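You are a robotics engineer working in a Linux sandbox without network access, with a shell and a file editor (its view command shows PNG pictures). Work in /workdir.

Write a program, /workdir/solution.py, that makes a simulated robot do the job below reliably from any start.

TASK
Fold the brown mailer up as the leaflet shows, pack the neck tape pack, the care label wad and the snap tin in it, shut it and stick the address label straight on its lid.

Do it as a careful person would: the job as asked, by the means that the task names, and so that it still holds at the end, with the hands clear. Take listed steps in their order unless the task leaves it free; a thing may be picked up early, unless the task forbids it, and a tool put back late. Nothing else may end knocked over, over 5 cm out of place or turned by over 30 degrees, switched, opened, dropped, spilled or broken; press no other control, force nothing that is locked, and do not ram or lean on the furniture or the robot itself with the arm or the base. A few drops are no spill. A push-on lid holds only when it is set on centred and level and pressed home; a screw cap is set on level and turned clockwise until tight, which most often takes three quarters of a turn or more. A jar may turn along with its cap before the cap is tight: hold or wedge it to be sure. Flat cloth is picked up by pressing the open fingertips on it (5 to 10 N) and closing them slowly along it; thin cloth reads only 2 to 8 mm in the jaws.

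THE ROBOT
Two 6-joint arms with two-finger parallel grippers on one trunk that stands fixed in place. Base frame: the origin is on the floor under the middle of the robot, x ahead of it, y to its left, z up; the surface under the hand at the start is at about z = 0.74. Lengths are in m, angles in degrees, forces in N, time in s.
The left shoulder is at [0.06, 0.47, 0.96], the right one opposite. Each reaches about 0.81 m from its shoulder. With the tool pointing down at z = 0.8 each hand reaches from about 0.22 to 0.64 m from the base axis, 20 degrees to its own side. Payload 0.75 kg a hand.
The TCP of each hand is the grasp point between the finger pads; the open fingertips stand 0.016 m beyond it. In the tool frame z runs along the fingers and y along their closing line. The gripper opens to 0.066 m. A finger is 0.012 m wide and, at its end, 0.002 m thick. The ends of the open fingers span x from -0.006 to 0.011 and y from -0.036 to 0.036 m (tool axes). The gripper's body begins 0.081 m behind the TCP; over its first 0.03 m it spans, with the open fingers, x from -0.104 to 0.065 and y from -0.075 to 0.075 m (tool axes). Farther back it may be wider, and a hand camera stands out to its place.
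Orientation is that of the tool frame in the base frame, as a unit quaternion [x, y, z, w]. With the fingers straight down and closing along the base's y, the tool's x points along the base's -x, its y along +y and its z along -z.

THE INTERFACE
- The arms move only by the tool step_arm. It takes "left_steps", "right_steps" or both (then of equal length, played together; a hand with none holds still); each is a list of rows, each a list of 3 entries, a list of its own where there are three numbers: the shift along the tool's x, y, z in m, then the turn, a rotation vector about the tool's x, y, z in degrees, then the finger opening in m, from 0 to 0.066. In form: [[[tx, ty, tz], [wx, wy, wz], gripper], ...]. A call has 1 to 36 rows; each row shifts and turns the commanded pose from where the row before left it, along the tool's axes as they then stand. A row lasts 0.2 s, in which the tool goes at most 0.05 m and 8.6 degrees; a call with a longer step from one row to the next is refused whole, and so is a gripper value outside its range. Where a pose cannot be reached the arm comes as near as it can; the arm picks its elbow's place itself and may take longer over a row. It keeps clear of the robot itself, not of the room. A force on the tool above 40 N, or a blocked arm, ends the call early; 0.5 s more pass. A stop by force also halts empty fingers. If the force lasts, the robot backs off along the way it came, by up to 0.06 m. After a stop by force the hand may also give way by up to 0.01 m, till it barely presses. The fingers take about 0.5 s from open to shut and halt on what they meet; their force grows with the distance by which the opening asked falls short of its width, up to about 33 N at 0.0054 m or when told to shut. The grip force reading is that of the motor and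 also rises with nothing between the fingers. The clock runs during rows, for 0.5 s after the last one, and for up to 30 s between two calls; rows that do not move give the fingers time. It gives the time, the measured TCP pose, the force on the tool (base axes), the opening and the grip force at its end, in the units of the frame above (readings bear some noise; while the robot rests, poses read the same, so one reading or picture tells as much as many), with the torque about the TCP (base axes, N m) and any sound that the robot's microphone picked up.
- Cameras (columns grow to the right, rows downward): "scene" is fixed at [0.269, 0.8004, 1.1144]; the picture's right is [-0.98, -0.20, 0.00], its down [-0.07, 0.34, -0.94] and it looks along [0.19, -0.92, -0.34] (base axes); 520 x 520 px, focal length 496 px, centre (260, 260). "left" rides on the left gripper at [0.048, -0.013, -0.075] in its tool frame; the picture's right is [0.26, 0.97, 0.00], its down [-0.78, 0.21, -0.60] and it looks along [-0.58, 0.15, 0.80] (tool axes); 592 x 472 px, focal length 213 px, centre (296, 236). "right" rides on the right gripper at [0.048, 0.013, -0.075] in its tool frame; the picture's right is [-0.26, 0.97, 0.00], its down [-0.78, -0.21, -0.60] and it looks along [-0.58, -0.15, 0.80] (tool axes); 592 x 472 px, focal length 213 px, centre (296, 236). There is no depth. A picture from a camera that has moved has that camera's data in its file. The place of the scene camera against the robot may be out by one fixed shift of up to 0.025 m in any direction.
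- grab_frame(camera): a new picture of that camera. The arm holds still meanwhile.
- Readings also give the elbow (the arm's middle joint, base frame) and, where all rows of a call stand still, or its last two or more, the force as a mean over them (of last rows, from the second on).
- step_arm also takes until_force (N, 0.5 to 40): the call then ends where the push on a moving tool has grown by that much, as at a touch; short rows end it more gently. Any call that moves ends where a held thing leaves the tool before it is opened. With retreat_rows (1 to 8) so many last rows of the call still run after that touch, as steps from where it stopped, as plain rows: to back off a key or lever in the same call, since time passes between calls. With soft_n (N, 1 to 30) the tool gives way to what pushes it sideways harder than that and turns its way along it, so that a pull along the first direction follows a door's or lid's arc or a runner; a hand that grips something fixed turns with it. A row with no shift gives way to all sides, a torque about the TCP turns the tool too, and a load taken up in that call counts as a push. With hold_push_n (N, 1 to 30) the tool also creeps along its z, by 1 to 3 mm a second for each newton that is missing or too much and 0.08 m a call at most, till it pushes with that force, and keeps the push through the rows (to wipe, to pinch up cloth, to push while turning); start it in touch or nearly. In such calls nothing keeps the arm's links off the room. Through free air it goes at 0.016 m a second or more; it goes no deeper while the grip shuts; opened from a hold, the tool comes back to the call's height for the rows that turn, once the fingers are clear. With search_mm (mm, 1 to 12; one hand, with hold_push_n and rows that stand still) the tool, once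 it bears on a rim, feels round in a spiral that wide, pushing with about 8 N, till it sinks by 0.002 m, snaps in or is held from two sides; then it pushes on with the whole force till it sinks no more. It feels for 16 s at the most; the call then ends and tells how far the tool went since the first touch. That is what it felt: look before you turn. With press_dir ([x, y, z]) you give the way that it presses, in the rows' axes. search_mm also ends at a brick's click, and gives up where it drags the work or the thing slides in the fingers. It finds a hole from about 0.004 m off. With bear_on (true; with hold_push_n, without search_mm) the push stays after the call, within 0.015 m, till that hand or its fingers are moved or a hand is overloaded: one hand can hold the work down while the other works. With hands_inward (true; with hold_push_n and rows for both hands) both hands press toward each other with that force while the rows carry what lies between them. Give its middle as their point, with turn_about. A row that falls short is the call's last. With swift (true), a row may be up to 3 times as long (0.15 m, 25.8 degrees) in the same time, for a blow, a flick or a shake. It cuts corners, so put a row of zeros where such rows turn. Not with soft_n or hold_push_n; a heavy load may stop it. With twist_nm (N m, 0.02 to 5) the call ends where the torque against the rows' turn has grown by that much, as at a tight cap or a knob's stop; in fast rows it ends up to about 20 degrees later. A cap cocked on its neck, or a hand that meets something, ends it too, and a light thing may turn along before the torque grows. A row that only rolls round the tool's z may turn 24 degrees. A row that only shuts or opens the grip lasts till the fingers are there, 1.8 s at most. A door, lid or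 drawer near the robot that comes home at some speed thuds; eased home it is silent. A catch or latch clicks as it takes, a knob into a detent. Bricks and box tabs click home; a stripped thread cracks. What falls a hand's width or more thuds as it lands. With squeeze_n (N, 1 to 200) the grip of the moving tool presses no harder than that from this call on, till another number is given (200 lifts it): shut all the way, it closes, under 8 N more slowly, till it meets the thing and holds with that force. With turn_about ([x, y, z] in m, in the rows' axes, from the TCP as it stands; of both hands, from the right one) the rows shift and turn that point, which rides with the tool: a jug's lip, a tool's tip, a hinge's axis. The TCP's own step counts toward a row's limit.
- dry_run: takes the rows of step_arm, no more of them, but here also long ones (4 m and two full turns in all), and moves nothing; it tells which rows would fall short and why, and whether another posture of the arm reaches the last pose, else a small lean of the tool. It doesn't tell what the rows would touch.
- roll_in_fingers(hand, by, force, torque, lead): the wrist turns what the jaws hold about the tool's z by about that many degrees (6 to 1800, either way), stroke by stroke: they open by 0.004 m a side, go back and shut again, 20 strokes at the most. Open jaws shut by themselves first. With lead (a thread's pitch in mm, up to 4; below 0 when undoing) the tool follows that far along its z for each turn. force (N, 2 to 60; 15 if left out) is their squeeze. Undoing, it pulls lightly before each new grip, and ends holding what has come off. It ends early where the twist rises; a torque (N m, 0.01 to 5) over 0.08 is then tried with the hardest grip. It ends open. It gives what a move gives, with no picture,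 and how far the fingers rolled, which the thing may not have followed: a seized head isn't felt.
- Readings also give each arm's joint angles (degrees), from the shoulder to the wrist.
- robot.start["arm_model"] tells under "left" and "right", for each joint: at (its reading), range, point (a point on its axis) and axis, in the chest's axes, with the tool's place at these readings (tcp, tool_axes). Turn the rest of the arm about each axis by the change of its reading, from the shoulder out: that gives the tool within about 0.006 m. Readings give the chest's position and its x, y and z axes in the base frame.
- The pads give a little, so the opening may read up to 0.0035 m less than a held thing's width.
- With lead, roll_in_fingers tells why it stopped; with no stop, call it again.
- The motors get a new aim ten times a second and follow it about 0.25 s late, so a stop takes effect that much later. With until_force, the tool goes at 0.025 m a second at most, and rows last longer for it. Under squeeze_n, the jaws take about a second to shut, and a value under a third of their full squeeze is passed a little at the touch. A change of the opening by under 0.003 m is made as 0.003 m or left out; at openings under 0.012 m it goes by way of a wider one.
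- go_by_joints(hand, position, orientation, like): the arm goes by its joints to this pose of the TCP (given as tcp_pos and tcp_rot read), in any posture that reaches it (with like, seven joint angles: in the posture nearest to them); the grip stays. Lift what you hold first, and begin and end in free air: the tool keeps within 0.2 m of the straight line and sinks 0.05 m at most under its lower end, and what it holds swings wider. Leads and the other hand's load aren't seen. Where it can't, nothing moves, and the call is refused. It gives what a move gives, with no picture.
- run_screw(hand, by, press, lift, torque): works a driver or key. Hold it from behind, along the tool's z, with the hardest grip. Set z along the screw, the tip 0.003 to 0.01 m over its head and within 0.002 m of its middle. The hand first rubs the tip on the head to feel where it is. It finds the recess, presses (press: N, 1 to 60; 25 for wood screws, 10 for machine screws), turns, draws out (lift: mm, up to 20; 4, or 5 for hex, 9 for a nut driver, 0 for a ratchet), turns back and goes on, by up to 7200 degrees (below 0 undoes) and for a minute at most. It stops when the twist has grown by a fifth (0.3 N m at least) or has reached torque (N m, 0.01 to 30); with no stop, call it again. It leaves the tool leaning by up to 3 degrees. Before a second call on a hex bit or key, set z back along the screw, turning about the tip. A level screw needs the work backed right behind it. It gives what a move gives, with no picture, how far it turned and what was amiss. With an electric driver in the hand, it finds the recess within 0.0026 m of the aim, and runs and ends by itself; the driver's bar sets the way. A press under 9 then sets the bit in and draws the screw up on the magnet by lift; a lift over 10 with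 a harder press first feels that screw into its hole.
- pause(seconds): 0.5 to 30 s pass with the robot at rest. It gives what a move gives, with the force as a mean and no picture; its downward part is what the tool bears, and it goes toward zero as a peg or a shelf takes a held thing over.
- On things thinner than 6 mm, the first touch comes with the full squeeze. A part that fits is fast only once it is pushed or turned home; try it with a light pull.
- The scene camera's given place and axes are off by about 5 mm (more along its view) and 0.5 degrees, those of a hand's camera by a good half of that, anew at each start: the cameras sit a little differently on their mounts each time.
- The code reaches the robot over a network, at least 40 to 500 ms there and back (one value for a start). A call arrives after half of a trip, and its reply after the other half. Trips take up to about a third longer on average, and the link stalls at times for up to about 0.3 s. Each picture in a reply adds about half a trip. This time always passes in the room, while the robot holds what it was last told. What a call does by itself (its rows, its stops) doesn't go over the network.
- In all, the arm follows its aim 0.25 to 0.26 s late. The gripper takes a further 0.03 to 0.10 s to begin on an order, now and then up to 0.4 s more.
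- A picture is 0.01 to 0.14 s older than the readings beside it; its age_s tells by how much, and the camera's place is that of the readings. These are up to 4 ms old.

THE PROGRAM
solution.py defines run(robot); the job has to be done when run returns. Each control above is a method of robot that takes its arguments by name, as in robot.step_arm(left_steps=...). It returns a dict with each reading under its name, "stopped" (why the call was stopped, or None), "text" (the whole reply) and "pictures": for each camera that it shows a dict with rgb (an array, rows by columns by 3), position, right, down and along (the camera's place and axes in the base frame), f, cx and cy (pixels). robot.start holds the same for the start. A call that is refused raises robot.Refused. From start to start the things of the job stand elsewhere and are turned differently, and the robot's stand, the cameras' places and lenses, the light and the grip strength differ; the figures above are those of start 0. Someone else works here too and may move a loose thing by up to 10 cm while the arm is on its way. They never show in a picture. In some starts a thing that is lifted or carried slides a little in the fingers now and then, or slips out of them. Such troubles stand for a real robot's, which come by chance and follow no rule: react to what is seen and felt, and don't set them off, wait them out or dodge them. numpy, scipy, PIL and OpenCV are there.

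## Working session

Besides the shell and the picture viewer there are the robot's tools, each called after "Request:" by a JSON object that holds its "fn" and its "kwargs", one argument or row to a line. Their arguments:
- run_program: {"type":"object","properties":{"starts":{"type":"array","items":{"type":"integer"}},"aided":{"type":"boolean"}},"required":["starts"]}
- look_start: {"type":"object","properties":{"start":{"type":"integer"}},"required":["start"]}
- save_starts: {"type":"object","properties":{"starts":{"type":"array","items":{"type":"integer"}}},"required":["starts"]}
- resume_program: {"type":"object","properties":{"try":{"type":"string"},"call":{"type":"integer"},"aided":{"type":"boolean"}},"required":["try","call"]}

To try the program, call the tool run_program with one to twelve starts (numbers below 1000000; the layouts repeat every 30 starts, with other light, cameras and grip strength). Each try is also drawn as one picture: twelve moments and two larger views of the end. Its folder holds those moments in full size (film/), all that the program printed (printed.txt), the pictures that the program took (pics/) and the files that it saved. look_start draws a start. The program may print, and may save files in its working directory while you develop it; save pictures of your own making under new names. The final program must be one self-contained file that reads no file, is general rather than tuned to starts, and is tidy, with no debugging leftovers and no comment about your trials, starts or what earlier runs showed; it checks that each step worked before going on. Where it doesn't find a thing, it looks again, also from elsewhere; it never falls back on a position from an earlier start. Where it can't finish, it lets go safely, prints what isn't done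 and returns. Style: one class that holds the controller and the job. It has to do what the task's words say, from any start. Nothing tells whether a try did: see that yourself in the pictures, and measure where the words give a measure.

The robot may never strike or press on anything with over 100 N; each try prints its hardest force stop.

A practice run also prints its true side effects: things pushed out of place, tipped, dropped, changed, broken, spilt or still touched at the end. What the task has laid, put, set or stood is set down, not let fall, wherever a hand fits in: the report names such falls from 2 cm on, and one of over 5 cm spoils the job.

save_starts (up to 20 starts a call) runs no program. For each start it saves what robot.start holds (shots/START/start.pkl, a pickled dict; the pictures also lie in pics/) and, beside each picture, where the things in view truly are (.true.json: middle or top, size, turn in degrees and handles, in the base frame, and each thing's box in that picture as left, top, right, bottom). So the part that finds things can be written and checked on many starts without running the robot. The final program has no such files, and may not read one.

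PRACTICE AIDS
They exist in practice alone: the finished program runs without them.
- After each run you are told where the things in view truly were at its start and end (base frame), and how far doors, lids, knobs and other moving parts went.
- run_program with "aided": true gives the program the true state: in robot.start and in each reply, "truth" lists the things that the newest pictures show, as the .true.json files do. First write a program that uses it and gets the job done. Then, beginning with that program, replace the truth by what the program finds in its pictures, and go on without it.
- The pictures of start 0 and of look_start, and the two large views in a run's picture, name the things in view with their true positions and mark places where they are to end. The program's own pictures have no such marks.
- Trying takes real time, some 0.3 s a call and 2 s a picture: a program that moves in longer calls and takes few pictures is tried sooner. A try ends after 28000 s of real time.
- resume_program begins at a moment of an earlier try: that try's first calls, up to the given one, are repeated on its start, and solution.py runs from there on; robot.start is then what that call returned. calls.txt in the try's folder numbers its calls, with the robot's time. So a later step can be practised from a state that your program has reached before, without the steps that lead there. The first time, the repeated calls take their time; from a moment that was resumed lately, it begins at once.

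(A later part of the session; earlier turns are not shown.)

```bash
cd /workdir && cat src/b2_room.py src/d_job.py src/f_lid.py src/g_pack.py src/h_label.py src/i_job.py
```

```text
    # ---------------------------------------------------------------- clearances

    def placed(self, aim, side, box=None):
        """An aim in the room, from one in the box frame that is written for work on the left side."""
        box, mirror = self.box if box is None else box, np.diag([1, side, 1])
        return moved(Aim(mirror @ aim.p, mirror @ aim.turn @ mirror, aim.gap, mirror @ aim.push), rz(box[2]), (*box[:2], TABLE))

    def play(self, hand, *aims, **options):
        """Takes a hand through aims in the box frame; they are written for the left hand and mirrored for the right."""
        return self.move({hand: [self.placed(aim, SIDE[hand]) for aim in aims]}, **options)

    def play_both(self, left, right, **options):
        return self.move({h: [self.placed(aim, SIDE[h]) for aim in aims] for h, aims in zip(HANDS, (left, right))},
                         **options)

    def press_on(self, hand, aim, force=14, above=0.06):
        """Brings the fingers down on card at the aim's height and leaves them pressing. Returns the aim that they press at."""
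        aim = shifted(aim, UP * (aim.p[2] - self.hull(aim, FINGER)[:, 2].min()))
        self.reach(hand, drawn_back(aim, above))
        self.play(hand, shifted(aim, UP * 0.004), speed=0.08)
        self.play(hand, pushing(aim, 0, 0, -force), speed=0.02, free=False, wait=1)
        self.relax(hand)
        return pushing(aim, 0, 0, -force)

    def let_up(self, *hands, back=0.06):
        self.move({h: pushing(shifted(self.aim[h], UP * 0.006), 0, 0, 0) for h in hands}, speed=0.02, free=False)
        self.move({h: drawn_back(self.aim[h], back) for h in hands})

    def riding(self, aim, panel, angles):
        """Where an aim on the flat blank goes with its panel."""
        return moved(aim, *self.folded(angles)[panel])

    def on_panel(self, hand, panel):
        """The aim on the flat blank that the hand has now, if it rides with this panel."""
        turn, shift = self.folded(self.angles, self.box)[panel]
        return self.placed(moved(self.aim[hand], turn.T, -turn.T @ shift - UP * TABLE), SIDE[hand], np.zeros(3))

    @staticmethod
    def hull(aim, fingers=FINGER[FINGER[:, 2] < -0.025], body=GRIPPER_BODY):
        """Points on the gripper's hull, all but the ends of the fingers."""
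        fingers = fingers + (0, aim.gap / 2, 0)
        return aim.p + np.vstack([fingers, fingers * (1, -1, 1), body]) @ aim.turn.T

    def touching(self, aim, panel, angles, inside=False):
        """The aim, moved square to a panel until the fingers just touch its outer (or inner) face."""
        turn, shift = self.folded(angles)[panel]
        flat = (self.hull(aim, FINGER, np.zeros((0, 3))) - shift) @ turn
        cells = np.clip(flat[:, :2] * 2000 + (300.5, 500.5), 0, 999).astype(int)
        heights = flat[self.cover[cells[:, 0], cells[:, 1]] == list(PANELS).index(panel) + 1, 2]
        return shifted(aim, turn[:, 2] * (CARD - heights.min() if inside else -heights.max()))

    def card_points(self, angles, box=None):
        """Points all over the mailer when it is folded so."""
        return self.place_points(self.folded(angles, box), *self.face)

    def map_room(self):
        """Notes how far each place over the table is from the things that stand on it."""
        blocks = [(place, np.add(THINGS[name].size, (0, 0, 1000 * self.ground(name, place)))) for name, place in self.places.items()]
        if "label" in self.places:
            label = self.places["label"]
            blocks.append((label + rz(label[2])[:, 1] * FEEDER_BEHIND, FEEDER))
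        x, y, z = (MAP_CORNER[i] + MAP_CELL * np.arange(MAP_CELLS[i]) for i in range(3))
        spots = np.stack(np.meshgrid(x, y, indexing="ij"), -1)
        heights = np.where(spots[..., 0] < PLINTH[0], PLINTH[1], 0.0)
        heights[(spots[..., 0] > LEAFLET[0]) & (abs(spots[..., 1]) < LEAFLET[1])] = np.inf
        heights[(spots[..., 0] > SUNDRIES[0]) & (spots[..., 1] < SUNDRIES[1])] = SUNDRIES[2]
        for place, size in blocks:
            inside = np.all(abs((spots - place[:2]) @ rz(place[2])[:2, :2]) < np.array(size[:2]) / 2000 + MAP_CELL / 2, -1)
            heights[inside] = np.maximum(heights[inside], TABLE + size[2] / 1000 + MAP_CELL / 2)
        free = z > heights[..., None]
        self.distances = (distance_transform_edt(free) - distance_transform_edt(~free)) * MAP_CELL

    def clearance(self, points):
        """How far these points are from the things around the mailer; less than nothing inside them."""
        return map_coordinates(self.distances, np.moveaxis((points - MAP_CORNER) / MAP_CELL, -1, 0), order=1, mode="nearest")

    def comfort(self, hand, *aims):
        """The least margin that the arm has at these aims: degrees for its joints, millimetres for its gripper."""
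        return min(min(self.ease(hand, aim.p, aim.turn), 1000 * self.clearance(self.hull(aim)).min()) for aim in aims)

    def rehearse(self, stage):
        """Goes through a stage in thought. Gives the hands' aims in the box frame, and those at things elsewhere."""
        double, back = copy.copy(self), rz(-self.box[2])
        double.box, double.angles, double.rehearsal, double.elsewhere = np.zeros(3), dict(self.angles), [], []
        double.aim = {h: moved(aim, back, -back @ (*self.box[:2], 0)) for h, aim in self.aim.items()}
        stage(double)
        return double.rehearsal, double.elsewhere

    def best_place(self, stage):
        """Where the mailer should lie for a stage: within easy reach, clear of all else, and near to where it is."""
        def thinned(points, cell=0.012, top=PLINTH[1] + 0.03):
            points = points[points[:, 2] < top]
            return points[np.unique(np.round(points / cell), axis=0, return_index=True)[1]]

        def spread(points, places):
            return points @ Rotation.from_euler("z", -places[:, 2:], degrees=True).as_matrix() + places[:, None] * (1, 1, 0)

        (aims, elsewhere), whole = self.rehearse(stage), self.card_points(self.angles, np.zeros(3))
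        grid = np.meshgrid(np.arange(0.26, 0.401, 0.01), np.arange(-0.16, 0.261, 0.02), np.arange(-45, 46, 5))
        places = np.vstack([self.box, np.stack(grid, -1).reshape(-1, 3)])
        card = thinned(whole)
        margins = {"card": 1000 * self.clearance(spread(card, places)).min(1)}
        keep = margins["card"] >= min(0, margins["card"][0])
        places, margins["card"] = places[keep], margins["card"][keep]
        ways = [self.clearance(spread(card, self.box + t * (places - self.box))).min(1) for t in (0.2, 0.4, 0.6, 0.8)]
        margins["way"] = 1000 * np.min(ways, 0) + max(12, 12 - margins["card"][0])
        if elsewhere:
            gripper = cKDTree(np.vstack([self.hull(aim, FINGER[::3]) for aim in elsewhere]))
            spare = gripper.query(spread(thinned(whole, 0.025, np.inf), places), distance_upper_bound=0.06)[0]
            margins["spare"] = 1000 * spare.min(1, initial=0.06) - 20
        for hand in {hand for hand, _ in aims}:
            own = [aim for h, aim in aims if h == hand]
            hull = thinned(np.vstack([self.hull(aim, FINGER[::3]) for aim in own]))
            margins[f"{hand} room"] = 1000 * self.clearance(spread(hull, places)).min(1, initial=0.1)
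            turns = Rotation.from_euler("z", places[:, 2:], degrees=True).as_matrix()[:, None] @ [aim.turn for aim in own]
            tips = spread(np.array([aim.p for aim in own]), places)
            margins[f"{hand} ease"] = self.ease(hand, tips.reshape(-1, 3), turns.reshape(-1, 3, 3)).reshape(len(places), -1).min(1)
        cost = np.exp(-np.array(list(margins.values())) / 6).sum(0) + np.linalg.norm((places - self.box) * (1, 1, 0.003), axis=1)
        best = np.argmin(cost + 0.25 * (np.arange(len(cost)) > 0))
        self.margins = {k: int(v[best]) for k, v in margins.items()}  #D
        return places[best] if best else self.box

    def travel(self, hand, goal, speed=0.24):
        """Goes to an aim in free air by turning the joints, swerving toward the resting place as far as needed."""
        if self.rehearsal is not None:
            self.aim[hand] = goal
            return self.move({hand: goal})
        rest = self.rest_aim(hand)
        first, last, home = self.planned[hand], *(self.joints_for(hand, aim.p, aim.turn) for aim in (goal, rest))
        self.check(last is not None, f"the {hand} hand cannot reach {np.round(goal.p, 3)}")
        things = cKDTree(np.vstack([self.card_points(self.angles, self.box), self.hull(self.aim[OTHER[hand]])]))

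        def room(aim):
            hull = self.hull(aim, FINGER[::3])
            return min(things.query(hull, distance_upper_bound=0.04)[0].min(), self.clearance(hull).min() + 0.005,
                       hull[:, 2].min() - TABLE, 0.03)

        routes = []
        for pull in (0.0, 0.2, 0.4, 0.7, 1.0):
            corners = [first, *(q + pull * (home - q) * (1, 1, 1, 1, 1, 0.5) for q in (first, last)), last]
            aims = []
            for a, b in zip(corners, corners[1:]):
                for q in np.linspace(a, b, int(np.ceil(max(abs(b - a) / (4, 4, 5, 7, 7, 7.5)))) + 1)[1:]:
                    p, turn = self.true_pose(hand, q)
                    aims.append(Aim(p + TIP * turn[:, 2], turn, goal.gap))
            routes.append((min(map(room, aims + [goal])), -pull, aims + [goal]))
            if routes[-1][0] > min(room(goal), room(self.aim[hand])) - 0.003:
                break
        return self.move({hand: max(routes, key=lambda route: route[:2])[2]}, speed=speed, spin=42)

    def reach(self, hand, aim, **options):
        return self.travel(hand, self.placed(aim, SIDE[hand]), **options)

    def rest_aim(self, hand):
        return Aim(np.array([0.33, SIDE[hand] * 0.36, 0.98]), facing(-SIDE[hand] * 40), OPEN)

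    def sight_blank(self, hand):
        """Pictures of the blank in many postures of the arm."""
        side, views = SIDE[hand], []
        for u, v, w, heading, lean, roll in SIGHTINGS:
            aims = [self.placed(pose((u, v, w), facing(-heading, lean + more, roll)), side) for more in range(0, 41, 8)]
            aim = next((aim for aim in aims if self.comfort(hand, aim) > 3), None)
            if aim:
                self.move({hand: aim}, speed=0.18, spin=40, wait=1)
                views.append(self.look(hand))
        self.move({hand: self.aim[hand]._replace(p=np.r_[self.aim[hand].p[:2], 0.93])}, speed=0.2)
        self.retire(hand)
        return views

    def survey(self):
        """Finds the blank, and uses its known shape to learn where the hands and cameras truly are."""
        for x, lean in ((0.33, -8), (0.35, 0), (0.31, -12)):
            self.errors = {h: np.zeros(len(ARM_SPREAD)) for h in HANDS}
            for hand in sorted(HANDS, key=lambda h: -SIDE[h] * self.aim[h].p[1]):
                self.jump(hand, np.array([x, SIDE[hand] * 0.2, 1.0]), facing(-SIDE[hand] * 25, lean))
            self.move({h: self.aim[h]._replace(gap=0.0) for h in HANDS}, wait=2)
            if not self.find_blank([self.look(h) for h in HANDS]):
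                continue
            self.move({h: self.rest_aim(h) for h in HANDS}, speed=0.2)
            views = self.sight_blank("left") + self.sight_blank("right")
            for roughly in (True, False):
                sightings = [view for view in views if self.sight_on_blank(view, roughly)]
                misfits = self.calibrate(sightings) if sightings else None
            self.say("calibrated", len(sightings), np.round(misfits, 1), self.box * (1000, 1000, 1))  #D
            if min(sum(view["camera"] == h for view in sightings) for h in HANDS) >= 5 and misfits.max() < 5:
                return
        raise Setback("the flat mailer was not found")

    def seek(self, hand, *names):
        """Finds these things, looking from as many places as it takes."""
        missing = list(names)
        for x, y, heading in LOOKOUTS:
            aim = Aim(np.array([x, SIDE[hand] * y, 1.0]), facing(SIDE[hand] * heading, 26), OPEN)
            self.travel(hand, aim)
            view = self.look(hand)
            self.white.setdefault(hand, self.table_colour(view))
            for name in list(missing):
                place = self.find([view], name, aim.p + 0.25 * aim.turn[:, 2] - 0.04 * rz(SIDE[hand] * heading)[:, 0], 0.22)
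                if place is not None:
                    self.places[name] = place
                    missing.remove(name)
            if not missing:
                return self.map_room()
        raise Setback(f"the {missing[0]} was not found")

    def spot(self, hand, name):
        """Looks whether a thing is still about where it was. Returns how far it has gone, or inf."""
        place = self.find([self.look(hand)], name, self.places[name], 0.11)
        if place is None:
            return np.inf
        before, self.places[name] = self.places[name], place
        turned = 0 if name == "snap tin" else wrap(place[2] - before[2], 180)
        return np.linalg.norm(np.r_[(place - before)[:2], turned / 2000])

    # ---------------------------------------------------------------- lid flaps and shutting

    def bend_flap(self, hand, flap, spot, skews, camera, angle):
        """Pinches a flap of the lid and turns it inward; it springs back to a good half of the angle."""
        name = flap if flap == "tuck" else f"{hand} {flap}"

        def hold(fold, gap=0.0):
            skew = np.interp(fold, (0, 110), skews)
            turn = pointing((-sin(skew), -cos(skew), 0), camera * np.array([-cos(skew), sin(skew), 0]))
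            panel = name.replace("right", "left")
            return self.riding(pose((*spot, 1.5), turn, gap), panel, {**self.angles, panel: fold})

        start = hold(self.angles[name], 40)
        self.reach(hand, drawn_back(start, 0.05))
        self.play(hand, start, speed=0.08)
        self.pinch(hand, flap)
        self.play(hand, *map(hold, np.linspace(self.angles[name], angle, 7)), speed=0.06, free=False, wait=10)
        self.snap(name, hand)  #D
        self.angles[name] = 0.56 * angle
        self.play(hand, *map(hold, np.linspace(angle, self.angles[name], 4)), speed=0.06, free=False)
        self.grip(hand, 24)
        self.move({hand: drawn_back(self.aim[hand], 0.05)})

    def crimp_wing(self, hand, angle):
        """Pushes a wing over and squeezes it against the lid, with one finger behind the lid."""
        def squeeze(fold, radius=40.0, play=0.0):
            v, w = 81.6 + radius * cos(fold) + 1.5 * sin(fold), 1.5 + radius * sin(fold) - 1.5 * cos(fold)
            turn = pointing((-sin(20), -cos(20), 0), np.array([-1.0, 0, 0]))
            return self.riding(pose((186, v + 2, w), turn, w + play, finger=np.sign(turn[2, 1])), "lid", self.angles)

        start = squeeze(self.angles[f"{hand} wing"] - 22, play=22)
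        self.reach(hand, drawn_back(start, 0.03))
        self.play(hand, start, *[squeeze(fold, play=12) for fold in np.linspace(self.angles[f"{hand} wing"], 118, 5)],
                  speed=0.05, free=False)
        self.snap("pushed", hand)  #D
        self.play(hand, *map(squeeze, np.linspace(122, angle, 6)), speed=0.02, free=False, wait=2)
        self.say("crimp", self.reading[f"{hand}_finger_gap"], self.aim[hand].gap)  #D
        self.wait(10)
        self.snap("crimped", hand)  #D
        self.play(hand, *[squeeze(fold, play=8) for fold in (150, 135, 120, 100, 80)], speed=0.05, free=False)
        self.move({hand: drawn_back(self.aim[hand], 0.04)})
        self.angles[f"{hand} wing"] = 0.595 * angle

    def fold_lid_flaps(self, hand):
        """Folds in the wing on this side, and with the left hand the tuck flap too."""
        wing = f"{hand} wing"
        self.stand_by(hand)
        self.hold_wall(OTHER[hand])
        self.glance([hand], {"lid": (-45, -10), wing: (-10, 30)})
        if hand == "left":
            self.bend_flap(hand, "tuck", (271, 58), (25, 20), -1, 115)
            self.stand_by(hand)
            self.glance([hand], {"lid": (-45, -10), "tuck": (40, 90), wing: (0, 30)})
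        self.bend_flap(hand, "wing", (186, 122), (55, 25), 1, 105)
        self.crimp_wing(hand, 160)
        self.leave_wall(OTHER[hand])
        self.observe({"lid": (-45, -10), "tuck": (40, 90), wing: (60, 120)})

    def pin_wall(self, hand):
        """Presses on top of a side wall from outside, clear of the wing that is to slide in beside it."""
        aim = pose((12, 89.5, 66.5), facing(-90, 38, -90), 0)
        self.reach(hand, drawn_back(aim, 0.05))
        self.play(hand, shifted(aim, UP * 0.006), speed=0.06)
        self.settle(hand)
        self.play(hand, aim, pushing(aim, 0, 0, -15), speed=0.02, free=False, wait=1)
        self.relax(hand)

    def shut_lid(self, hand):
        """Draws the lid forward, then nips lid and tuck flap so that the flap dips in behind the front wall."""
        def on(panel, u, lid, tuck=0.0):
            return 1000 * self.riding(pose((u, 34, 0), DOWN), panel, {"back": 90, "lid": lid, "tuck": tuck}).p

        def finger(spot, far, lean, gap):
            turn = ry(-lean) @ facing(-90, 4)
            return pose(spot, turn, gap, finger=far * np.sign(turn[0, 1]))

        def draw(lid):
            return finger(on("lid", 211, lid) + (np.interp(lid, (0, 45), (10, 2)), 0, 0), -1, 0, 20)

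        def nip(lid, tuck, force=0.0):
            chord = on("lid", 187, lid) - on("tuck", 266, lid, tuck)
            lean = max(-10, np.degrees(np.arctan2(chord[2], chord[0])))
            aim = finger(on("tuck", 266, lid, tuck), -1, lean, min(66, np.linalg.norm(chord)))
            return pushing(aim, *aim.turn[:, 2] * force)

        def shut(lid, lean=0):
            return pushing(finger(on("lid", 187, lid), 1, lean, 62), 0, 0, -3)

        behind = draw(self.angles["lid"] - 8)
        self.reach(hand, drawn_back(behind, 0.085))
        self.play(hand, behind, speed=0.08)
        self.play(hand, *map(draw, np.linspace(self.angles["lid"], 52, 9)), speed=0.06, free=False, wait=10)
        self.snap("drawn", hand)  #D
        tuck = self.angles["tuck"]
        self.play(hand, draw(38), draw(24), shifted(draw(24), UP * 0.04), shifted(nip(24, tuck), UP * 0.02), speed=0.08)
        self.snap("over", hand, "scene")  #D
        for stage in ([nip(24, tuck), nip(35, tuck + 8, 1), nip(44, 80, 2)], [nip(47, 95, 3), nip(50, 108, 4), nip(52, 119, 5)],
                      [nip(58, 119, 5), nip(65, 115, 5)], [shut(68, 15), shut(80, 8)], [shut(90), pushing(shut(90), 0, 0, -10)]):
            self.play(hand, *stage, speed=0.04, free=False, wait=2)
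            self.snap("shutting", hand, "scene"); self.say("aim", 1000 * self.to_box(self.aim[hand].p), self.aim[hand].gap, self.reading[f"{hand}_finger_gap"])  #D

    # ---------------------------------------------------------------- packing

    @staticmethod
    def item_grip(lean, gap=0.0):
        """The fingers astride an item, in the item's frame: the origin under its middle, x along it."""
        return pose((2, 0, 6.5), facing(0, lean), gap)

    def item_aim(self, name):
        """The lean and aim at which the left hand takes an item most easily, across its width."""
        place, (length, width, _) = self.places[name], THINGS[name].size
        foot = (*place[:2], TABLE + self.ground(name, place))
        headings = np.arange(0, 360, 30) if length == width else place[2] + np.array([0, 180])
        grips = [(lean, moved(self.item_grip(lean, min(66, width + 22)), rz(heading), foot))
                 for lean in (17, 6, 28) for heading in headings]
        return max(grips, key=lambda grip: min(self.comfort("left", grip[1], drawn_back(grip[1], 0.07)), 30)
                   - 1.2 * abs(grip[0] - 17))

    def holds(self, name):
        return self.rehearsal is not None or 1000 * self.reading["left_finger_gap"] > THINGS[name].size[1] / 2

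    def pick(self, name):
        """Takes an item, following it if it is moved meanwhile. Returns the lean of the grip, or None."""
        lean, aim = self.item_aim(name)
        if self.rehearsal is not None:
            self.elsewhere += [aim, drawn_back(aim, 0.07)]
            return lean
        self.travel("left", drawn_back(aim, 0.07)._replace(gap=OPEN))
        for height, most in ((0.03, 0.02), (0.0, 0.006)):
            self.settle("left", within=0.002)
            gone = self.spot("left", name)
            if gone > most:
                self.move({"left": shifted(self.aim["left"], UP * 0.04)})
                if gone == np.inf:
                    self.seek("left", name)
                return None
            place, heading = self.places[name], np.degrees(np.arctan2(*aim.turn[1::-1, 2]))
            heading += 0 if name == "snap tin" else wrap(place[2] - heading, 180)
            aim = moved(self.item_grip(lean, 1000 * aim.gap), rz(heading), (*place[:2], TABLE + self.ground(name, place)))
            self.move({"left": drawn_back(aim, height)}, speed=0.05)
        gap = self.grip("left", 0, wait=6, squeeze_n=14)
        self.say("held", name, lean, gap)  #D
        if not self.holds(name):
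            self.grip("left", 66, squeeze_n=200)
        self.move({"left": shifted(self.aim["left"], UP * 0.07)}, speed=0.06)
        return lean if self.aim["left"].gap == 0 and self.holds(name) else None

    def stow(self, name, lean):
        """Sets the item down in the box; near a side wall it is tilted so that the fingers clear that wall."""
        (berth, tilt), width = BERTHS[name], THINGS[name].size[1]
        edge = np.array([0, -np.sign(tilt) * width / 2000, 0])
        ahead = np.interp(lean, (17, 28), (0.005, 0.012))
        down = moved(self.item_grip(lean), rx(tilt), edge - rx(tilt) @ edge + (ahead, berth / 1000, CARD))
        over = shifted(down, down.turn[:, 2] * 0.085 / down.turn[2, 2] * (0.4, 1, 1))
        self.reach("left", pose((-20, 160, 100), facing(-10, 20)), speed=0.15)
        for aim, speed in ((over, 0.1), (drawn_back(down, 0.03), 0.05), (drawn_back(down, 0.012), 0.04)):
            if not self.holds(name):
                return False
            self.play("left", aim, speed=speed)
        self.settle("left")
        self.play("left", pushing(down, 0, 0, -2), speed=0.02, free=False, wait=1)
        self.snap("down", "left", "right")  #D
        self.grip("left", width + 8, squeeze_n=200)
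        self.play("left", drawn_back(down, 0.02)._replace(gap=None), speed=0.03)
        self.play("left", over._replace(gap=None), speed=0.08)
        return True

    def packed(self, name):
        """Looks into the box, and notes where the item lies there."""
        if self.rehearsal is not None:
            return True
        self.reach("left", pose((-25, 25, 130), facing(0, 22), 66))
        place = self.find([self.look("left")], name, self.box, 0.09)
        if place is not None and self.ground(name, place) == CARD:
            self.say("in box", name, 1000 * self.to_box(np.r_[place[:2], 0])[:2], wrap(place[2] - self.box[2], 180))  #D
            return True
        return False

    def pack(self):
        self.stand_by("right")
        for name in BERTHS:
            for _ in range(7):
                lean = self.pick(name)
                if lean is None:
                    continue
                self.stow(name, lean)
                if self.packed(name):
                    break
                self.seek("left", name)
            else:
                raise Setback(f"the {name} could not be put in the box")
            if self.rehearsal is None:
                del self.places[name]
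        self.observe()

    # ---------------------------------------------------------------- the label

    @staticmethod
    def label_grip(along, height, gap=0.0):
        """The lower fingertip at the label's right end, in a frame under the label's middle with y along it."""
        turn = rz(90) @ ry(28) @ rz(-14) @ pointing((1, 0, 0), np.array([0, 1.0, 0]))
        return pose((-11, along, height), turn, gap, finger=-np.sign(turn[2, 1]))

    def peel_label(self):
        """Lifts the label's overhanging end on one finger, pinches it and peels the label off along its length."""
        def at(*stage):
            place = self.places["label"]
            return moved(self.label_grip(*stage), rz(place[2] + 90), (*place[:2], TABLE + FEEDER[2] / 1000))

        if self.rehearsal is not None:
            self.elsewhere += [at(-30, -13, 28), at(-10, 70)]
            return
        for _ in range(4):
            x, y, _ = self.places["label"]
            self.travel("right", Aim(np.array([x - 0.015, y, TABLE + 0.15]), facing(10, 24), OPEN))
            gone = self.spot("right", "label")
            if gone < 0.02:
                break
            if gone == np.inf:
                self.seek("right", "label")
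        under = at(-30, -13, 28)
        self.travel("right", drawn_back(under, 0.06))
        self.move({"right": drawn_back(under, 0.025)}, speed=0.05)
        self.settle("right")
        self.move({"right": under}, speed=0.03)
        self.move({"right": [at(-28, -4, 16), at(-27, 2, 9), at(-26.5, 7, 7)]}, speed=0.02, free=False)
        self.grip("right", 0)
        self.move({"right": [at(-26, 12), at(-22, 24), at(-16, 39), at(-10, 70)]}, speed=0.03, free=False)

    def lay_label(self):
        """Rolls the label onto the lid from its free end, and pins that end while the fingers come away."""
        def at(along, height, gap=0.0):
            return self.placed(self.label_grip(along, 65 + height, gap), 1)

        self.move({"right": at(-17, 70)}, speed=0.1)
        self.rehearsal is None and self.dump([self.look("left")], "hang")  #D
        self.move({"right": at(-17, 50)}, speed=0.05)
        self.settle("right")
        self.rehearsal is None and self.dump([self.look("left")], "hang")  #D
        self.move({"right": [at(-17, 38), at(-21, 29), at(-25, 18), at(-27, 8)]}, speed=0.02, free=False)
        pin = pose((0, 26, 65), facing(-90, 30), 20)
        self.reach("left", drawn_back(pin, 0.04))
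        self.play("left", shifted(pin, UP * 0.005), speed=0.05)
        self.play("left", pushing(pin, 0, 0, -8), speed=0.02, free=False, wait=1)
        self.move({"right": at(-27, 7, 10)}, speed=0.02, free=False, wait=3)
        self.move({"right": at(-60, 7, 10)}, speed=0.02, free=False)
        self.move({"right": at(-90, 50, 10)}, speed=0.08)
        self.stand_by("right")
        self.let_up("left", back=0.004)

    def press_label(self):
        """Dabs the label down all along; stroking would drag the box."""
        for along in np.linspace(38, -38, 9):
            dab = pose((0, along, 65), facing(-90, 30), 20)
            self.play("left", shifted(dab, UP * 0.008), speed=0.05, free=False)
            self.play("left", dab, pushing(dab, 0, 0, -9), speed=0.03, free=False, wait=2)
            self.play("left", shifted(dab, UP * 0.008), speed=0.03, free=False)

    # ---------------------------------------------------------------- the job

    def make_room(self, stage):
        """Moves the mailer to where a stage can be done."""
        for _ in range(4):
            goal = self.best_place(stage)
            if goal is self.box:
                break
            self.shift(goal)
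        self.say("STAGE", str(stage)[22:], self.box * (1000, 1000, 1), min(self.margins.items(), key=lambda m: m[1]))  #D

    def perform(self, stage):
        self.make_room(stage)
        stage(self)

    def roll_right_wall(self):
        self.perform(methodcaller("begin_right_wall"))
        self.slide(HANDS, self.best_place(methodcaller("finish_right_wall")))
        self.finish_right_wall()

    def shut(self):
        self.stand_by("left")
        self.pin_wall("right")
        self.shut_lid("left")
        self.let_up("left")
        self.let_up("right")
        self.angles.update(lid=90, tuck=88)
        self.observe({"lid": (40, 90)})
        self.check(self.angles["lid"] > 80, "the lid did not stay shut")
        self.angles["lid"] = 90
        self.glance(HANDS)

    def label(self):
        self.peel_label()
        self.lay_label()
        self.press_label()
        self.observe()
        if self.rehearsal is None:
            place = self.find([self.look(h) for h in HANDS], "label", self.box, 0.06)
            self.check(place is not None, "the label is not on the lid")

    def shut_and_label(self):
        self.shut()
        self.label()
```

```bash
cd /workdir && cat dev.py seq.py go.sh mk.sh brief.sh sum.sh pic.sh dense.py; ls runs | tail -20
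```

```text
import pickle as _pk, time as _time, os as _os
np.set_printoptions(linewidth=220, suppress=True, precision=1)
class Spy:
    strict=False
    def __init__(s, robot):
        s.r=robot; s.start=robot.start; s.Refused=robot.Refused; s.n=0; s.truth={}; s.last=robot.start; s.note(robot.start); s.pics=0; s.job=None
    def note(s, r):
        for t in r.get('truth') or []: s.truth[t['name'].replace('brown mailer ','')]=dict(t,n=s.n)
    def __getattr__(s, name):
        f=getattr(s.r,name)
        def g(**k):
            r=f(**k); s.n+=1; s.note(r); s.last=r
            if s.job is not None and name!='grab_frame': s.job.trace(r,name,k)
            if r.get('stopped'):
                say('  STOP',s.n,name,r['stopped'][:110])
                if s.strict and 'left the tool' not in r['stopped']: raise SystemExit
            for line in r['text'].split('\n'):
                if not line.startswith(('time_s','left_','right_','chest','left joints','right joints','taken','stopped','stops so far')): say('  text',s.n,line[:160])
            return r
        return g
_trace=open('trace.txt','w')
_out=open('out.txt','w')
def say(*a):
    import builtins; builtins.print(*a,file=_out,flush=True)
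print=say
SHORT={'front wall':'F','back wall':'B','lid':'L','tuck flap':'T','left front ear':'lfe','left back ear':'lbe','right front ear':'rfe','right back ear':'rbe','left outer wall':'lo','left wall top':'lt','left inner wall':'li','right outer wall':'ro','right wall top':'rt','right inner wall':'ri','left lid wing':'lw','right lid wing':'rw'}
LONG={'front wall':'front','back wall':'back','lid':'lid','tuck flap':'tuck','left outer wall':'left outer','left wall top':'left top','left inner wall':'left inner','right outer wall':'right outer','right wall top':'right top','right inner wall':'right inner','left lid wing':'left wing','right lid wing':'right wing'}
class Dev(MailerJob):
    quiet=[k for k in SHORT if False]
    def __init__(s, robot, state=None):
        s.spy=Spy(robot); s.k=0; s.clicks=0; s.rehearsal=None; s.spy.job=s
        if state is None: super().__init__(s.spy)
        else:
            d=_pk.load(open(state,'rb')); s.__dict__.update({k:Aim(*v[1:]) if isinstance(v,tuple) and isinstance(v[0],str) and v[0]=='Aim' else v for k,v in d['d'].items()}); s.aim={h:Aim(*a) for h,a in s.aim.items()}; s.spy.n=d['n']; s.spy.truth=d['truth']; s.robot=s.spy; s.prepare_model(); s.map_room() if 'places' in d['d'] else s.truth_obstacles()
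    def mark(s, name):
        d={k:v for k,v in s.__dict__.items() if k not in('robot','spy','cover','edge','face','distances','k')}
        d['aim']={h:tuple(a) for h,a in s.aim.items()}
        d={k:('Aim',)+tuple(v) if isinstance(v,Aim) else v for k,v in d.items()}
        d['reading']={k:v for k,v in s.reading.items() if k!='pictures'}
        _pk.dump(dict(d=d,n=s.spy.n,truth=s.spy.truth),open(f'{name}.pkl','wb')); say('MARK',name,'call',s.spy.n,'t',s.reading['time_s'])
    def tell(s, tag=''):
        T=s.spy.truth; m=T.get('brown mailer'); o=''
        if m: o+=f"box {m['centre']} {m['yaw']+90:.0f} t{m['tilt']} "
        o+=' '.join(f"{SHORT[k]}={t['now']:.0f}"+('' if t['n']==s.spy.n else '?') for k,t in sorted(T.items(),key=lambda kv:list(SHORT).index(kv[0]) if kv[0] in SHORT else 0) if k in SHORT and abs(t["now"])>0.7 and k not in s.quiet)
        say(f'[{s.spy.n}]',tag,o,'|',' '.join(f"{h[0]}{s.to_box(s.tip(h)[0])*1000} F{np.round(s.force(h)).astype(int)}" for h in HANDS if s.tip(h)[0][2]<0.96))
    def snap(s, tag, *cams):
        if s.rehearsal is not None: return
        n0=s.spy.n; vs=[s.look(c) for c in cams or ('scene',)]; s.keep(vs,tag)
        for t in s.spy.truth.values():
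            if t['n']>n0: t['n']=s.spy.n
        s.tell(tag); return vs
    def true_angles(s):
        for k,t in s.spy.truth.items():
            if k in SHORT: s.angles[LONG.get(k,k)]=t['now']
    def force(s,h): return np.array(s.reading[f'{h}_wrist_force'])
    def say(s,*a):
        if s.rehearsal is None: say('   ',*a)
    def seen(s,views,names=(),share=0):
        s.keep(views,'see'); n0=s.spy.n-len(views)
        for t in s.spy.truth.values():
            if t['n']>n0: t['n']=s.spy.n
        s.tell('see'); say('      fit',round(share,2),s.box*(1000,1000,1),{k:round(float(s.angles[k]),1) for k in names or ()})
        _pk.dump(([{k:v for k,v in w.items() if k not in('blue','brown','dark','card')} for w in views],s.box,dict(s.angles),dict(s.spy.truth)),open(f'view{s.spy.n}.pkl','wb'))
    def keep(s,views,tag):
        for v in views:
            s.k+=1; im=v['rgb'] if v['camera']=='scene' else v['rgb'][::-1,::-1]
            im=np.ascontiguousarray(im[...,::-1]); cv2.putText(im,f'{s.k} {tag} {s.spy.n}',(6,18),0,0.6,(0,255,255),2); cv2.imwrite(f's{s.k:03d}.png',im)
    def truth_obstacles(s,T=None):
        T=T or s.spy.truth; s.places={}; s.white=getattr(s,'white',{})
        for n,k in (('label','address label'),('board','snap tin'))+tuple((n,n) for n in BERTHS):
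            if k in T: s.places[n]=np.array([*T[k]['centre'][:2],T[k]['yaw']])
        s.map_room()
    def found(s,views,name,place,share):
        s.keep(views,name[:5]); t=s.spy.truth.get({'label':'address label','board':'trim board'}.get(name,name))
        say(f'[{s.spy.n}] find',name,s.shares[:2],place*(1000,1000,1),'err',t and np.r_[1000*(place[:2]-t['centre'][:2]),wrap(place[2]-t['yaw'],180)],t and (t['centre'][2],t['tilt'],s.spy.n-t['n']))
        _pk.dump(([{k:v for k,v in w.items() if k not in('blue','brown','dark','card')} for w in views],s.box,dict(s.angles),dict(s.spy.truth),dict(s.mount),dict(s.white),dict(s.places)),open(f'find{s.spy.n}.pkl','wb'))
    def dump(s,views,tag):
        s.keep(views,tag)
        _pk.dump(([{k:v for k,v in w.items() if k not in('blue','brown','dark','card')} for w in views],s.box,dict(s.angles),dict(s.spy.truth),dict(s.mount),dict(s.white),{h:tuple(s.tip(h))+(s.reading[f'{h}_finger_gap'],) for h in HANDS}),open(f'{tag}{s.spy.n}.pkl','wb'))
    def trace(s,r,name,k):
        import traceback
        s.reading=r; fn=[f.name for f in traceback.extract_stack() if f.name not in('g','send','move','play','play_both','trace','run','go','<lambda>','perform','<module>','reach')][-2:]
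        o=f"{s.spy.n} t{r['time_s']:.0f} {'>'.join(fn)} "
        for h in HANDS:
            if f'{h}_steps' in k or k.get('hand')==h or name=='pause':
                p,t=s.tip(h); o+=f"{h[0]}x{len(k.get(h+'_steps',()))} {1000*s.to_box(p)} F{np.round(s.force(h)).astype(int)} g{1000*r[h+'_finger_gap']:.1f} "
        _trace.write(o+(r['stopped'] or '')[:200]+'\n'); _trace.flush()
mc=methodcaller
STEPS=[('walls',lambda j:j.perform(mc('raise_walls'))),('lears',lambda j:[j.perform(mc('fold_ear','left',w)) for w in ('back','front')]),('ears',lambda j:[j.perform(mc('fold_ear','right',w)) for w in ('back','front')]),
 ('left',lambda j:j.perform(mc('roll_left_wall'))),('right',lambda j:j.roll_right_wall()),('lwing',lambda j:j.perform(mc('fold_lid_flaps','left'))),('wings',lambda j:j.perform(mc('fold_lid_flaps','right'))),
 ('packed',lambda j:j.perform(mc('pack'))),('shut',lambda j:(j.make_room(mc('shut_and_label')),j.shut())),('done',lambda j:(j.label(),j.snap('end','scene','left','right')))]
def go(robot,state=None,last=None):
    j=Dev(robot,state); names=[n for n,_ in STEPS]
    if state is None: j.survey()
    if not j.white: j.seek('left','board',*BERTHS); j.seek('right','label'); j.observe()
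    if state is None: j.mark('cal')
    at=_os.path.basename(state or 'cal.pkl')[:-4]
    for n,f in STEPS[names.index(at)+1 if at in names else 0:]:
        f(j); j.mark(n)
        if n==last: break
    return j
#!/bin/bash
# go.sh [TRY mark [last]] : builds solution.py that goes on from that mark
cd /workdir; cp seq.py e_go.py
if [ -n "$1" ]; then S="'$(ls -d /workdir/runs/$1*)/$2.pkl'"; grep "MARK $2 " runs/$1*/out.txt; else S=None; fi
L=None; [ -n "$3" ] && L="'$3'"
echo "def run(robot): go(robot,$S,$L)" >> e_go.py; ./mk.sh e_go.py
#!/bin/bash
cd /workdir; cat $(LC_ALL=C ls src/*.py) dev.py $1 wrap.py > solution.py; python3 -c "import ast;ast.parse(open('solution.py').read())"
#!/bin/bash
cd /workdir; ./last.sh ${1:-1} | sed 's/ [lr][otiw]=[0-9?-]*//g; s/ |.*//; s/  */ /g'
#!/bin/bash
cd /workdir; for D in $(ls -d runs/*/ | sort | tail -${1:-1}); do echo "== $D $(grep MARK $D/out.txt | awk '{printf "%s:%s ",$2,$4}') shifts=$(grep -c shift $D/out.txt)"; grep "ERROR\|SETBACK" $D/out.txt | cut -c1-250; done
#!/bin/bash
# pic.sh TRY first last [cols scale]
cd /workdir; python3 - "$@" <<'P'
import sys,glob
from mont import mont
a=sys.argv[1:]; F=sorted(glob.glob(f'runs/{a[0]}/s[0-9]*.png') or glob.glob(f'runs/{a[0]}*/s[0-9]*.png'))
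if ',' in a[1]: F=[F[int(i)-1] for i in a[1].split(',') if i]
else:
    i,j=int(a[1]),int(a[2]); F=F[i:] if i<0 else F[i-1:j]
mont(F,'dbg/a.png',int(a[3]) if len(a)>3 else 4,float(a[4]) if len(a)>4 else 0.7,rot=False)
P
_play=Dev.play
def play(s,hand,*aims,**k):
    import traceback
    fn=traceback.extract_stack()[-2].name
    if s.rehearsal is None and fn in DENSE and len(aims)>1:
        for i,a in enumerate(aims):
            _play(s,hand,a,**{**k,'wait':k.get('wait',0) if i==len(aims)-1 else 0}); s.snap(f'{fn}{i}','scene')
        return True
    return _play(s,hand,*aims,**k)
Dev.play=play
088_start1
088_start12
088_start9
089_start9
090_start9
091_start9
092_start9
093_start9
094_start9
095_start9
096_start9
097_start8
098_start8
099_start1
099_start11
099_start12
099_start17
099_start2
099_start3
099_start4
```

```bash
cd /workdir && for s in 1 2; do echo "=== $s"; tail -42 runs/099_start$s/out.txt | cut -c1-230; done
```

```text
=== 1
      fit 1.05 [356.9  18.1 -30.3] {'left outer': 43.6, 'left inner': 12.1}
[349] creased box [0.369, 0.012, 0.741] -29 t0 F=89 B=90 L=-30? lfe=89 lbe=89 rfe=85 rbe=86 lo=87 lt=87 li=43 lw=12 | l[-2.6 90.1 53.7] F[ 0 -3 10] r[  7.7 -32.7   2.8] F[ 0  0 14]
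[352] started box [0.369, 0.012, 0.741] -29 t0 F=89 B=90 L=-30? lfe=89 lbe=89 rfe=85 rbe=86 lo=86 lt=87 li=37 lw=12 | l[-1.2 75.4 41.2] F[ 9 -6 -3] r[  7.7 -32.9   2.8] F[ 0 -2 15]
  STOP 357 step_arm stopped in row 17 (left hand): the held thing left the tool; the commanded pose is now the measured one
  text 358 heard: click, click
    closed 10 8.8
[360] closed box [0.368, 0.013, 0.749] -31 t7 F=89 B=90 L=-29 lfe=90 lbe=90 rfe=85? rbe=86? lo=90 lt=81 li=99 lw=12 | l[-1.3 90.2 29.4] F[ 4 -5  0] r[ -23.4 -191.3  172.1] F[0 1 1]
    closed 3 9.1
[363] closed box [0.367, 0.014, 0.742] -31 t0 F=89 B=90 L=-28 lfe=90 lbe=90 rfe=85? rbe=86? lo=90 lt=82 li=99 lw=12 | l[-0.9 90.2 30.6] F[ 2 -2  0] r[ -23.4 -191.3  172. ] F[ 0  1 -1]
[365] loose box [0.367, 0.014, 0.741] -31 t0 F=89 B=90 L=-28 lfe=90 lbe=90 rfe=85? rbe=86? lo=90 lt=82 li=98 lw=12 | l[-0.7 90.1 31.3] F[ 6 -5 -4] r[ -23.6 -191.3  172. ] F[0 1 0]
[370] see box [0.367, 0.014, 0.741] -31 t0 F=89? B=90? L=-28? lfe=90 lbe=90? rfe=85 rbe=86 lo=90 lt=82 li=98 lw=12 | l[-19.  189.7 178.9] F[ 9 -3 -2] r[ -22.5 -189.3  171.3] F[-2 -2 -1]
      fit 0.93 [354.5  16.5 -30.2] {'lid': -27.6, 'left outer': 89.0}
[376] home box [0.367, 0.014, 0.742] -31 t0 F=89 B=90 L=-28 lfe=90 lbe=90? rfe=85 rbe=86? lo=90 lt=91 li=88 lw=12 | l[-6.9 88.7 69.8] F[-1  0  8] r[ -22.2 -189.1  171.4] F[0 0 0]
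[382] see box [0.367, 0.014, 0.741] -31 t0 F=89? B=90? L=-28? lfe=90 lbe=90? rfe=85 rbe=86 lo=90 lt=91 li=88 lw=12 | l[-20.5 187.8 173.9] F[ 8 -3 -3] r[ -21.6 -190.2  170.4] F[2 3 0]
      fit 0.94 [354.2  17.  -30.2] {}
MARK left call 382 t 871.0
    shift [354.2  17.  -30.2] [300.  40.   0.]
    pinch front wall 2.4
[394] see box [0.314, 0.036, 0.741] -1 t0 F=90? B=90? L=-28? lfe=90 lbe=90? rfe=85 rbe=86 lo=90 lt=91 li=88 lw=12 | l[-25.2 191.5 169.6] F[ 4 -4 -1] r[ -25.9 -189.3  164.6] F[ 1 -2  3]
      fit 1.0 [304.1  38.9  -0.7] {}
    STAGE 'begin_right_wall') [304.1  38.9  -0.7] ('right ease', 11)
    wall left 8.5
[404] see box [0.314, 0.035, 0.741] -1 t0 F=90 B=90 L=-28? lfe=90 lbe=90? rfe=84 rbe=86? lo=90 lt=91 li=89 lw=12 | l[-25.8  90.1  41.4] F[ 1 -2 10] r[  -3.7 -215.    45.8] F[-4 -5  1]
      fit 0.77 [304.8  38.3  -0.5] {}
[413] see box [0.315, 0.037, 0.741] 0 t0 F=90 B=90? L=-28? lfe=90 lbe=90 rfe=84 rbe=86 lo=90 lt=91 li=89 ri=21 lw=12? | l[-26.   90.9  41.6] F[ 0  1 14] r[  -1.  -186.    76.9] F[ 4  6 -4]
      fit 0.77 [305.5  39.4  -0.2] {'right inner': 22.5}
    pinch side flap 2.6
[418] raised box [0.314, 0.036, 0.742] 0 t0 F=90 B=90? L=-28? lfe=90 lbe=90 rfe=89 rbe=86? lo=90 lt=92 li=89 ro=85 rt=-2 ri=10 lw=12? | l[-26.6  90.   41.1] F[ 1  0 11] r[ -1.5 -96.8 113.1] F[ -3 -10   0]
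[423] see box [0.314, 0.036, 0.741] 0 t0 F=90 B=90 L=-28? lfe=90 lbe=90 rfe=86? rbe=86? lo=90 lt=92 li=89 ro=50? ri=21 lw=12 | l[-23.3  93.2  41.1] F[ 1  0 10] r[  -1.7 -221.5  132.8] F[ 6  5 -3]
      fit 1.02 [303.   36.4   0.3] {'right outer': 43.4, 'right inner': 14.1}
[428] creased box [0.314, 0.036, 0.741] 0 t0 F=90 B=90? L=-28? lfe=90 lbe=90 rfe=89 rbe=89 lo=90 lt=92 li=89 ro=88 rt=94 ri=46 lw=12? | l[-23.3  93.1  41.1] F[ 0  0 10] r[ -7.3 -88.9  50.8] F[0 8 6]
[431] started box [0.314, 0.035, 0.741] 0 t0 F=90 B=90? L=-28? lfe=90 lbe=90 rfe=89 rbe=89 lo=90 lt=92 li=89 ro=88 rt=91 ri=35 lw=12? | l[-23.3  93.1  41.1] F[ 1  0 11] r[ -6.2 -72.6  36.7] F[-3 -7  3]
  STOP 438 step_arm stopped in row 16 (right hand): the held thing left the tool; the commanded pose is now the measured one
    closed 10 9.9
[441] closed box [0.319, 0.036, 0.75] 0 t2 F=90 B=90 L=-28 lfe=90? lbe=90? rfe=90 rbe=90 lo=90? lt=91 li=88? ro=90 rt=69 ri=109 lw=12 | l[-21.5 186.5 172.4] F[-1 -1  1] r[ -2.1 -85.8  32.1] F[ 2  5 -5]
    closed 3 9.6
[444] closed box [0.32, 0.037, 0.742] 0 t0 F=90 B=90 L=-28 lfe=90? lbe=90? rfe=90 rbe=90 lo=90? lt=91 li=88? ro=90 rt=69 ri=110 lw=12 | l[-21.2 186.5 172.8] F[-1  0  1] r[ -3.1 -85.4  33. ] F[2 4 0]
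[446] loose box [0.32, 0.037, 0.741] 0 t0 F=90 B=90 L=-29 lfe=90? lbe=90? rfe=90 rbe=90 lo=90? lt=91 li=88? ro=90 rt=69 ri=110 lw=12 | l[-21.2 186.5 172.8] F[0 0 1] r[ -2.  -85.7  33.9] F[ 3  6 -3]
[451] see box [0.32, 0.037, 0.741] 0 t0 F=90? B=90? L=-29? lfe=90 lbe=90 rfe=90 rbe=90? lo=90 lt=91 li=88 ro=90 rt=69 ri=110 lw=12 | l[-28.3 185.7 170.9] F[-1 -1  0] r[ -24.7 -192.4  183.7] F[ 5  5 -1]
      fit 1.1 [309.7  39.8   0.2] {'lid': -28.1, 'right outer': 89.7}
[457] home box [0.32, 0.037, 0.741] 0 t0 F=90 B=90 L=-29 lfe=90? lbe=90? rfe=90? rbe=90? lo=90 lt=91 li=88? ro=90 rt=70 ri=109 lw=12 | l[-28.  185.3 171.2] F[0 1 1] r[ -8.8 -88.9  70.6] F[ 0 -2 10]
ERROR Setback('the tabs of the right wall did not click home') run:1942 > go:1939 > <lambda>:1930 > roll_right_wall:1814 > finish_right_wall:1520 > finish_roll:1534 > check:1147
=== 2
      fit 0.89 [320.  -12.4   2.5] {'front': 92.1, 'back': 84.3, 'lid': -28.9, 'left front ear': -29.8, 'left back ear': -46.0, 'right front ear': -30.0, 'right back ear': -45.3}
MARK walls call 164 t 287.2
    STAGE 'fold_ear', 'left', 'back') [320.  -12.4   2.5] ('left ease', 10)
    pinch back ear 1.7
[185] see box [0.32, -0.011, 0.742] 2 t0 F=92? B=84? L=-28? lfe=-30 lbe=87 rfe=-30 rbe=-45? lw=14 | l[-21.  194.1 169.6] F[ 5 -4 -2] r[ -20.  -191.2  165.5] F[ 5  4 -1]
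      fit 0.88 [320.4 -12.3   2.3] {'front': 91.9, 'back': 92.3, 'lid': -28.0, 'left back ear': 86.2}
    STAGE 'fold_ear', 'left', 'front') [320.4 -12.3   2.3] ('left ease', 16)
    pinch front ear 1.7
[206] see box [0.32, -0.011, 0.741] 2 t0 F=92? B=92? L=-28? lfe=86 lbe=87 rfe=-30 rbe=-45? lw=14 | l[-19.1 192.3 171. ] F[ 5 -5 -2] r[ -21.3 -191.4  168. ] F[ 5  3 -2]
      fit 0.94 [320.3 -12.4   2.3] {'front': 92.1, 'back': 92.1, 'lid': -27.9, 'left front ear': 85.2}
MARK lears call 206 t 395.2
    STAGE 'fold_ear', 'right', 'back') [320.3 -12.4   2.3] ('right ease', 10)
    pinch back ear 1.9
[227] see box [0.319, -0.009, 0.741] 2 t0 F=92? B=90? L=-32? lfe=86 lbe=87 rfe=-30 rbe=87 lw=13 rw=1 | l[-18.8 190.6 168.5] F[ 2 -4 -2] r[ -18.4 -192.9  170.8] F[ 6  5 -2]
      fit 0.89 [319.6 -10.1   2.5] {'front': 91.8, 'back': 90.2, 'lid': -32.9, 'right back ear': 85.4}
    STAGE 'fold_ear', 'right', 'front') [319.6 -10.1   2.5] ('left ease', 16)
    pinch front ear 1.7
[248] see box [0.317, -0.01, 0.742] 2 t0 F=92? B=89? L=-32? lfe=86 lbe=87? rfe=86 rbe=87 lw=13 rw=1 | l[-19.2 192.8 168.8] F[ 3 -4 -2] r[ -15.8 -191.1  167.2] F[ 6  3 -2]
      fit 0.91 [316.7 -10.5   1.7] {'front': 90.3, 'back': 89.4, 'lid': -32.6, 'right front ear': 83.1}
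MARK ears call 248 t 503.1
    STAGE 'roll_left_wall') [316.7 -10.5   1.7] ('left ease', 12)
    pinch back ear 1.7
[257] seated box [0.32, -0.008, 0.741] 3 t0 F=92 B=90 L=-32 lfe=86 lbe=85 rfe=86? rbe=87? lw=13 rw=1 | l[ -7.9  93.5 102.5] F[ 3 -6 -4] r[ -21.1 -190.9  168.8] F[ 3  2 -3]
[264] see box [0.32, -0.009, 0.741] 3 t0 F=92 B=90 L=-32? lfe=86? lbe=85 rfe=86 rbe=87 lw=13? rw=1? | l[  0.3 212.3  50.3] F[-5  5  1] r[ -0.4 -36.3   3.1] F[ 3  4 10]
      fit 0.89 [320.2 -10.5   3.1] {}
[272] see box [0.32, -0.014, 0.741] 2 t0 F=92 B=90 L=-32? lfe=86 lbe=85? rfe=86 rbe=86 lt=6 li=6 lw=13? rw=1? | l[ -2.8 191.6  74.3] F[ 6 -6 -5] r[ -1.3 -34.9   3.7] F[ 1 -1 15]
      fit 0.84 [320.9 -14.6   2.7] {'left inner': 14.8}
    pinch side flap 2.3
[277] raised box [0.319, -0.011, 0.742] 2 t0 F=90 B=90 L=-32? lfe=89 lbe=85? rfe=86 rbe=86 lo=82 lt=7 li=5 lw=13 rw=1? | l[ -1.1 100.2 111.6] F[-6 11 -4] r[ -2.1 -33.8   3.7] F[ 0  0 14]
[282] see box [0.319, -0.011, 0.741] 2 t0 F=90 B=90 L=-32 lfe=86 lbe=87 rfe=86 rbe=86 lo=49? lt=10? li=9 lw=13? rw=1 | l[ -6.7 221.1 131.7] F[ 2 -4  1] r[ -1.6 -35.6   3.1] F[ 0  0 14]
      fit 0.88 [320.3 -13.    2.5] {'left outer': 39.8, 'left inner': 13.8}
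[287] creased box [0.319, -0.011, 0.741] 2 t0 F=90 B=90 L=-32? lfe=90 lbe=90 rfe=86 rbe=86 lo=89 lt=99 li=24 lw=13 rw=1? | l[-3.8 87.8 52.4] F[-1 -2  8] r[ -1.5 -35.4   3.1] F[ 1  0 13]
[290] started box [0.319, -0.011, 0.741] 2 t0 F=90 B=90 L=-32? lfe=90 lbe=90 rfe=86 rbe=86 lo=89 lt=98 li=22 lw=13 rw=1? | l[-2.8 74.1 40.2] F[-5  8  5] r[ -1.6 -35.6   3.1] F[ 0 -1 15]
    closed 10 8.7
[297] closed box [0.324, -0.013, 0.742] 2 t0 F=90 B=90 L=-31 lfe=90 lbe=90 rfe=86 rbe=86? lo=90 lt=70? li=110 lw=13 rw=1 | l[ 0.6 88.4 24.2] F[ 3 -7 -2] r[ -21.3 -190.1  166.8] F[ 0 -1  3]
    closed 3 8.4
[300] closed box [0.324, -0.012, 0.742] 3 t0 F=90 B=90 L=-31 lfe=90 lbe=90 rfe=86 rbe=86? lo=90 lt=70? li=110 lw=13 rw=1 | l[ 0.4 88.4 24.1] F[ 3 -4  0] r[ -21.5 -190.4  166.2] F[-1 -1  2]
[302] loose box [0.324, -0.012, 0.741] 3 t0 F=90 B=90 L=-31 lfe=90 lbe=90 rfe=86 rbe=86? lo=90 lt=70? li=108 lw=13 rw=1 | l[ 0.8 88.7 24.5] F[ 0 -2 -2] r[ -21.5 -190.4  166.1] F[-1  0  2]
[307] see box [0.324, -0.012, 0.741] 3 t0 F=90? B=90? L=-31? lfe=90? lbe=90? rfe=86 rbe=86 lo=90 lt=70 li=108 lw=13 rw=1 | l[-18.7 192.  170.9] F[ 6 -6 -2] r[ -25.9 -190.4  165.5] F[-2 -2  0]
      fit 0.93 [324.  -12.9   2.7] {'lid': -30.9, 'left outer': 87.8}
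[313] home box [0.324, -0.012, 0.742] 3 t1 F=90 B=90 L=-31 lfe=90? lbe=90? rfe=86 rbe=86? lo=90 lt=70 li=108 lw=13 rw=1 | l[-3.8 90.  71.2] F[ 5 -3 15] r[ -25.6 -189.8  165.8] F[-2  0  0]
ERROR Setback('the tabs of the left wall did not click home') run:1942 > go:1939 > <lambda>:1930 > perform:1809 > roll_left_wall:1510 > finish_roll:1534 > check:1147
```

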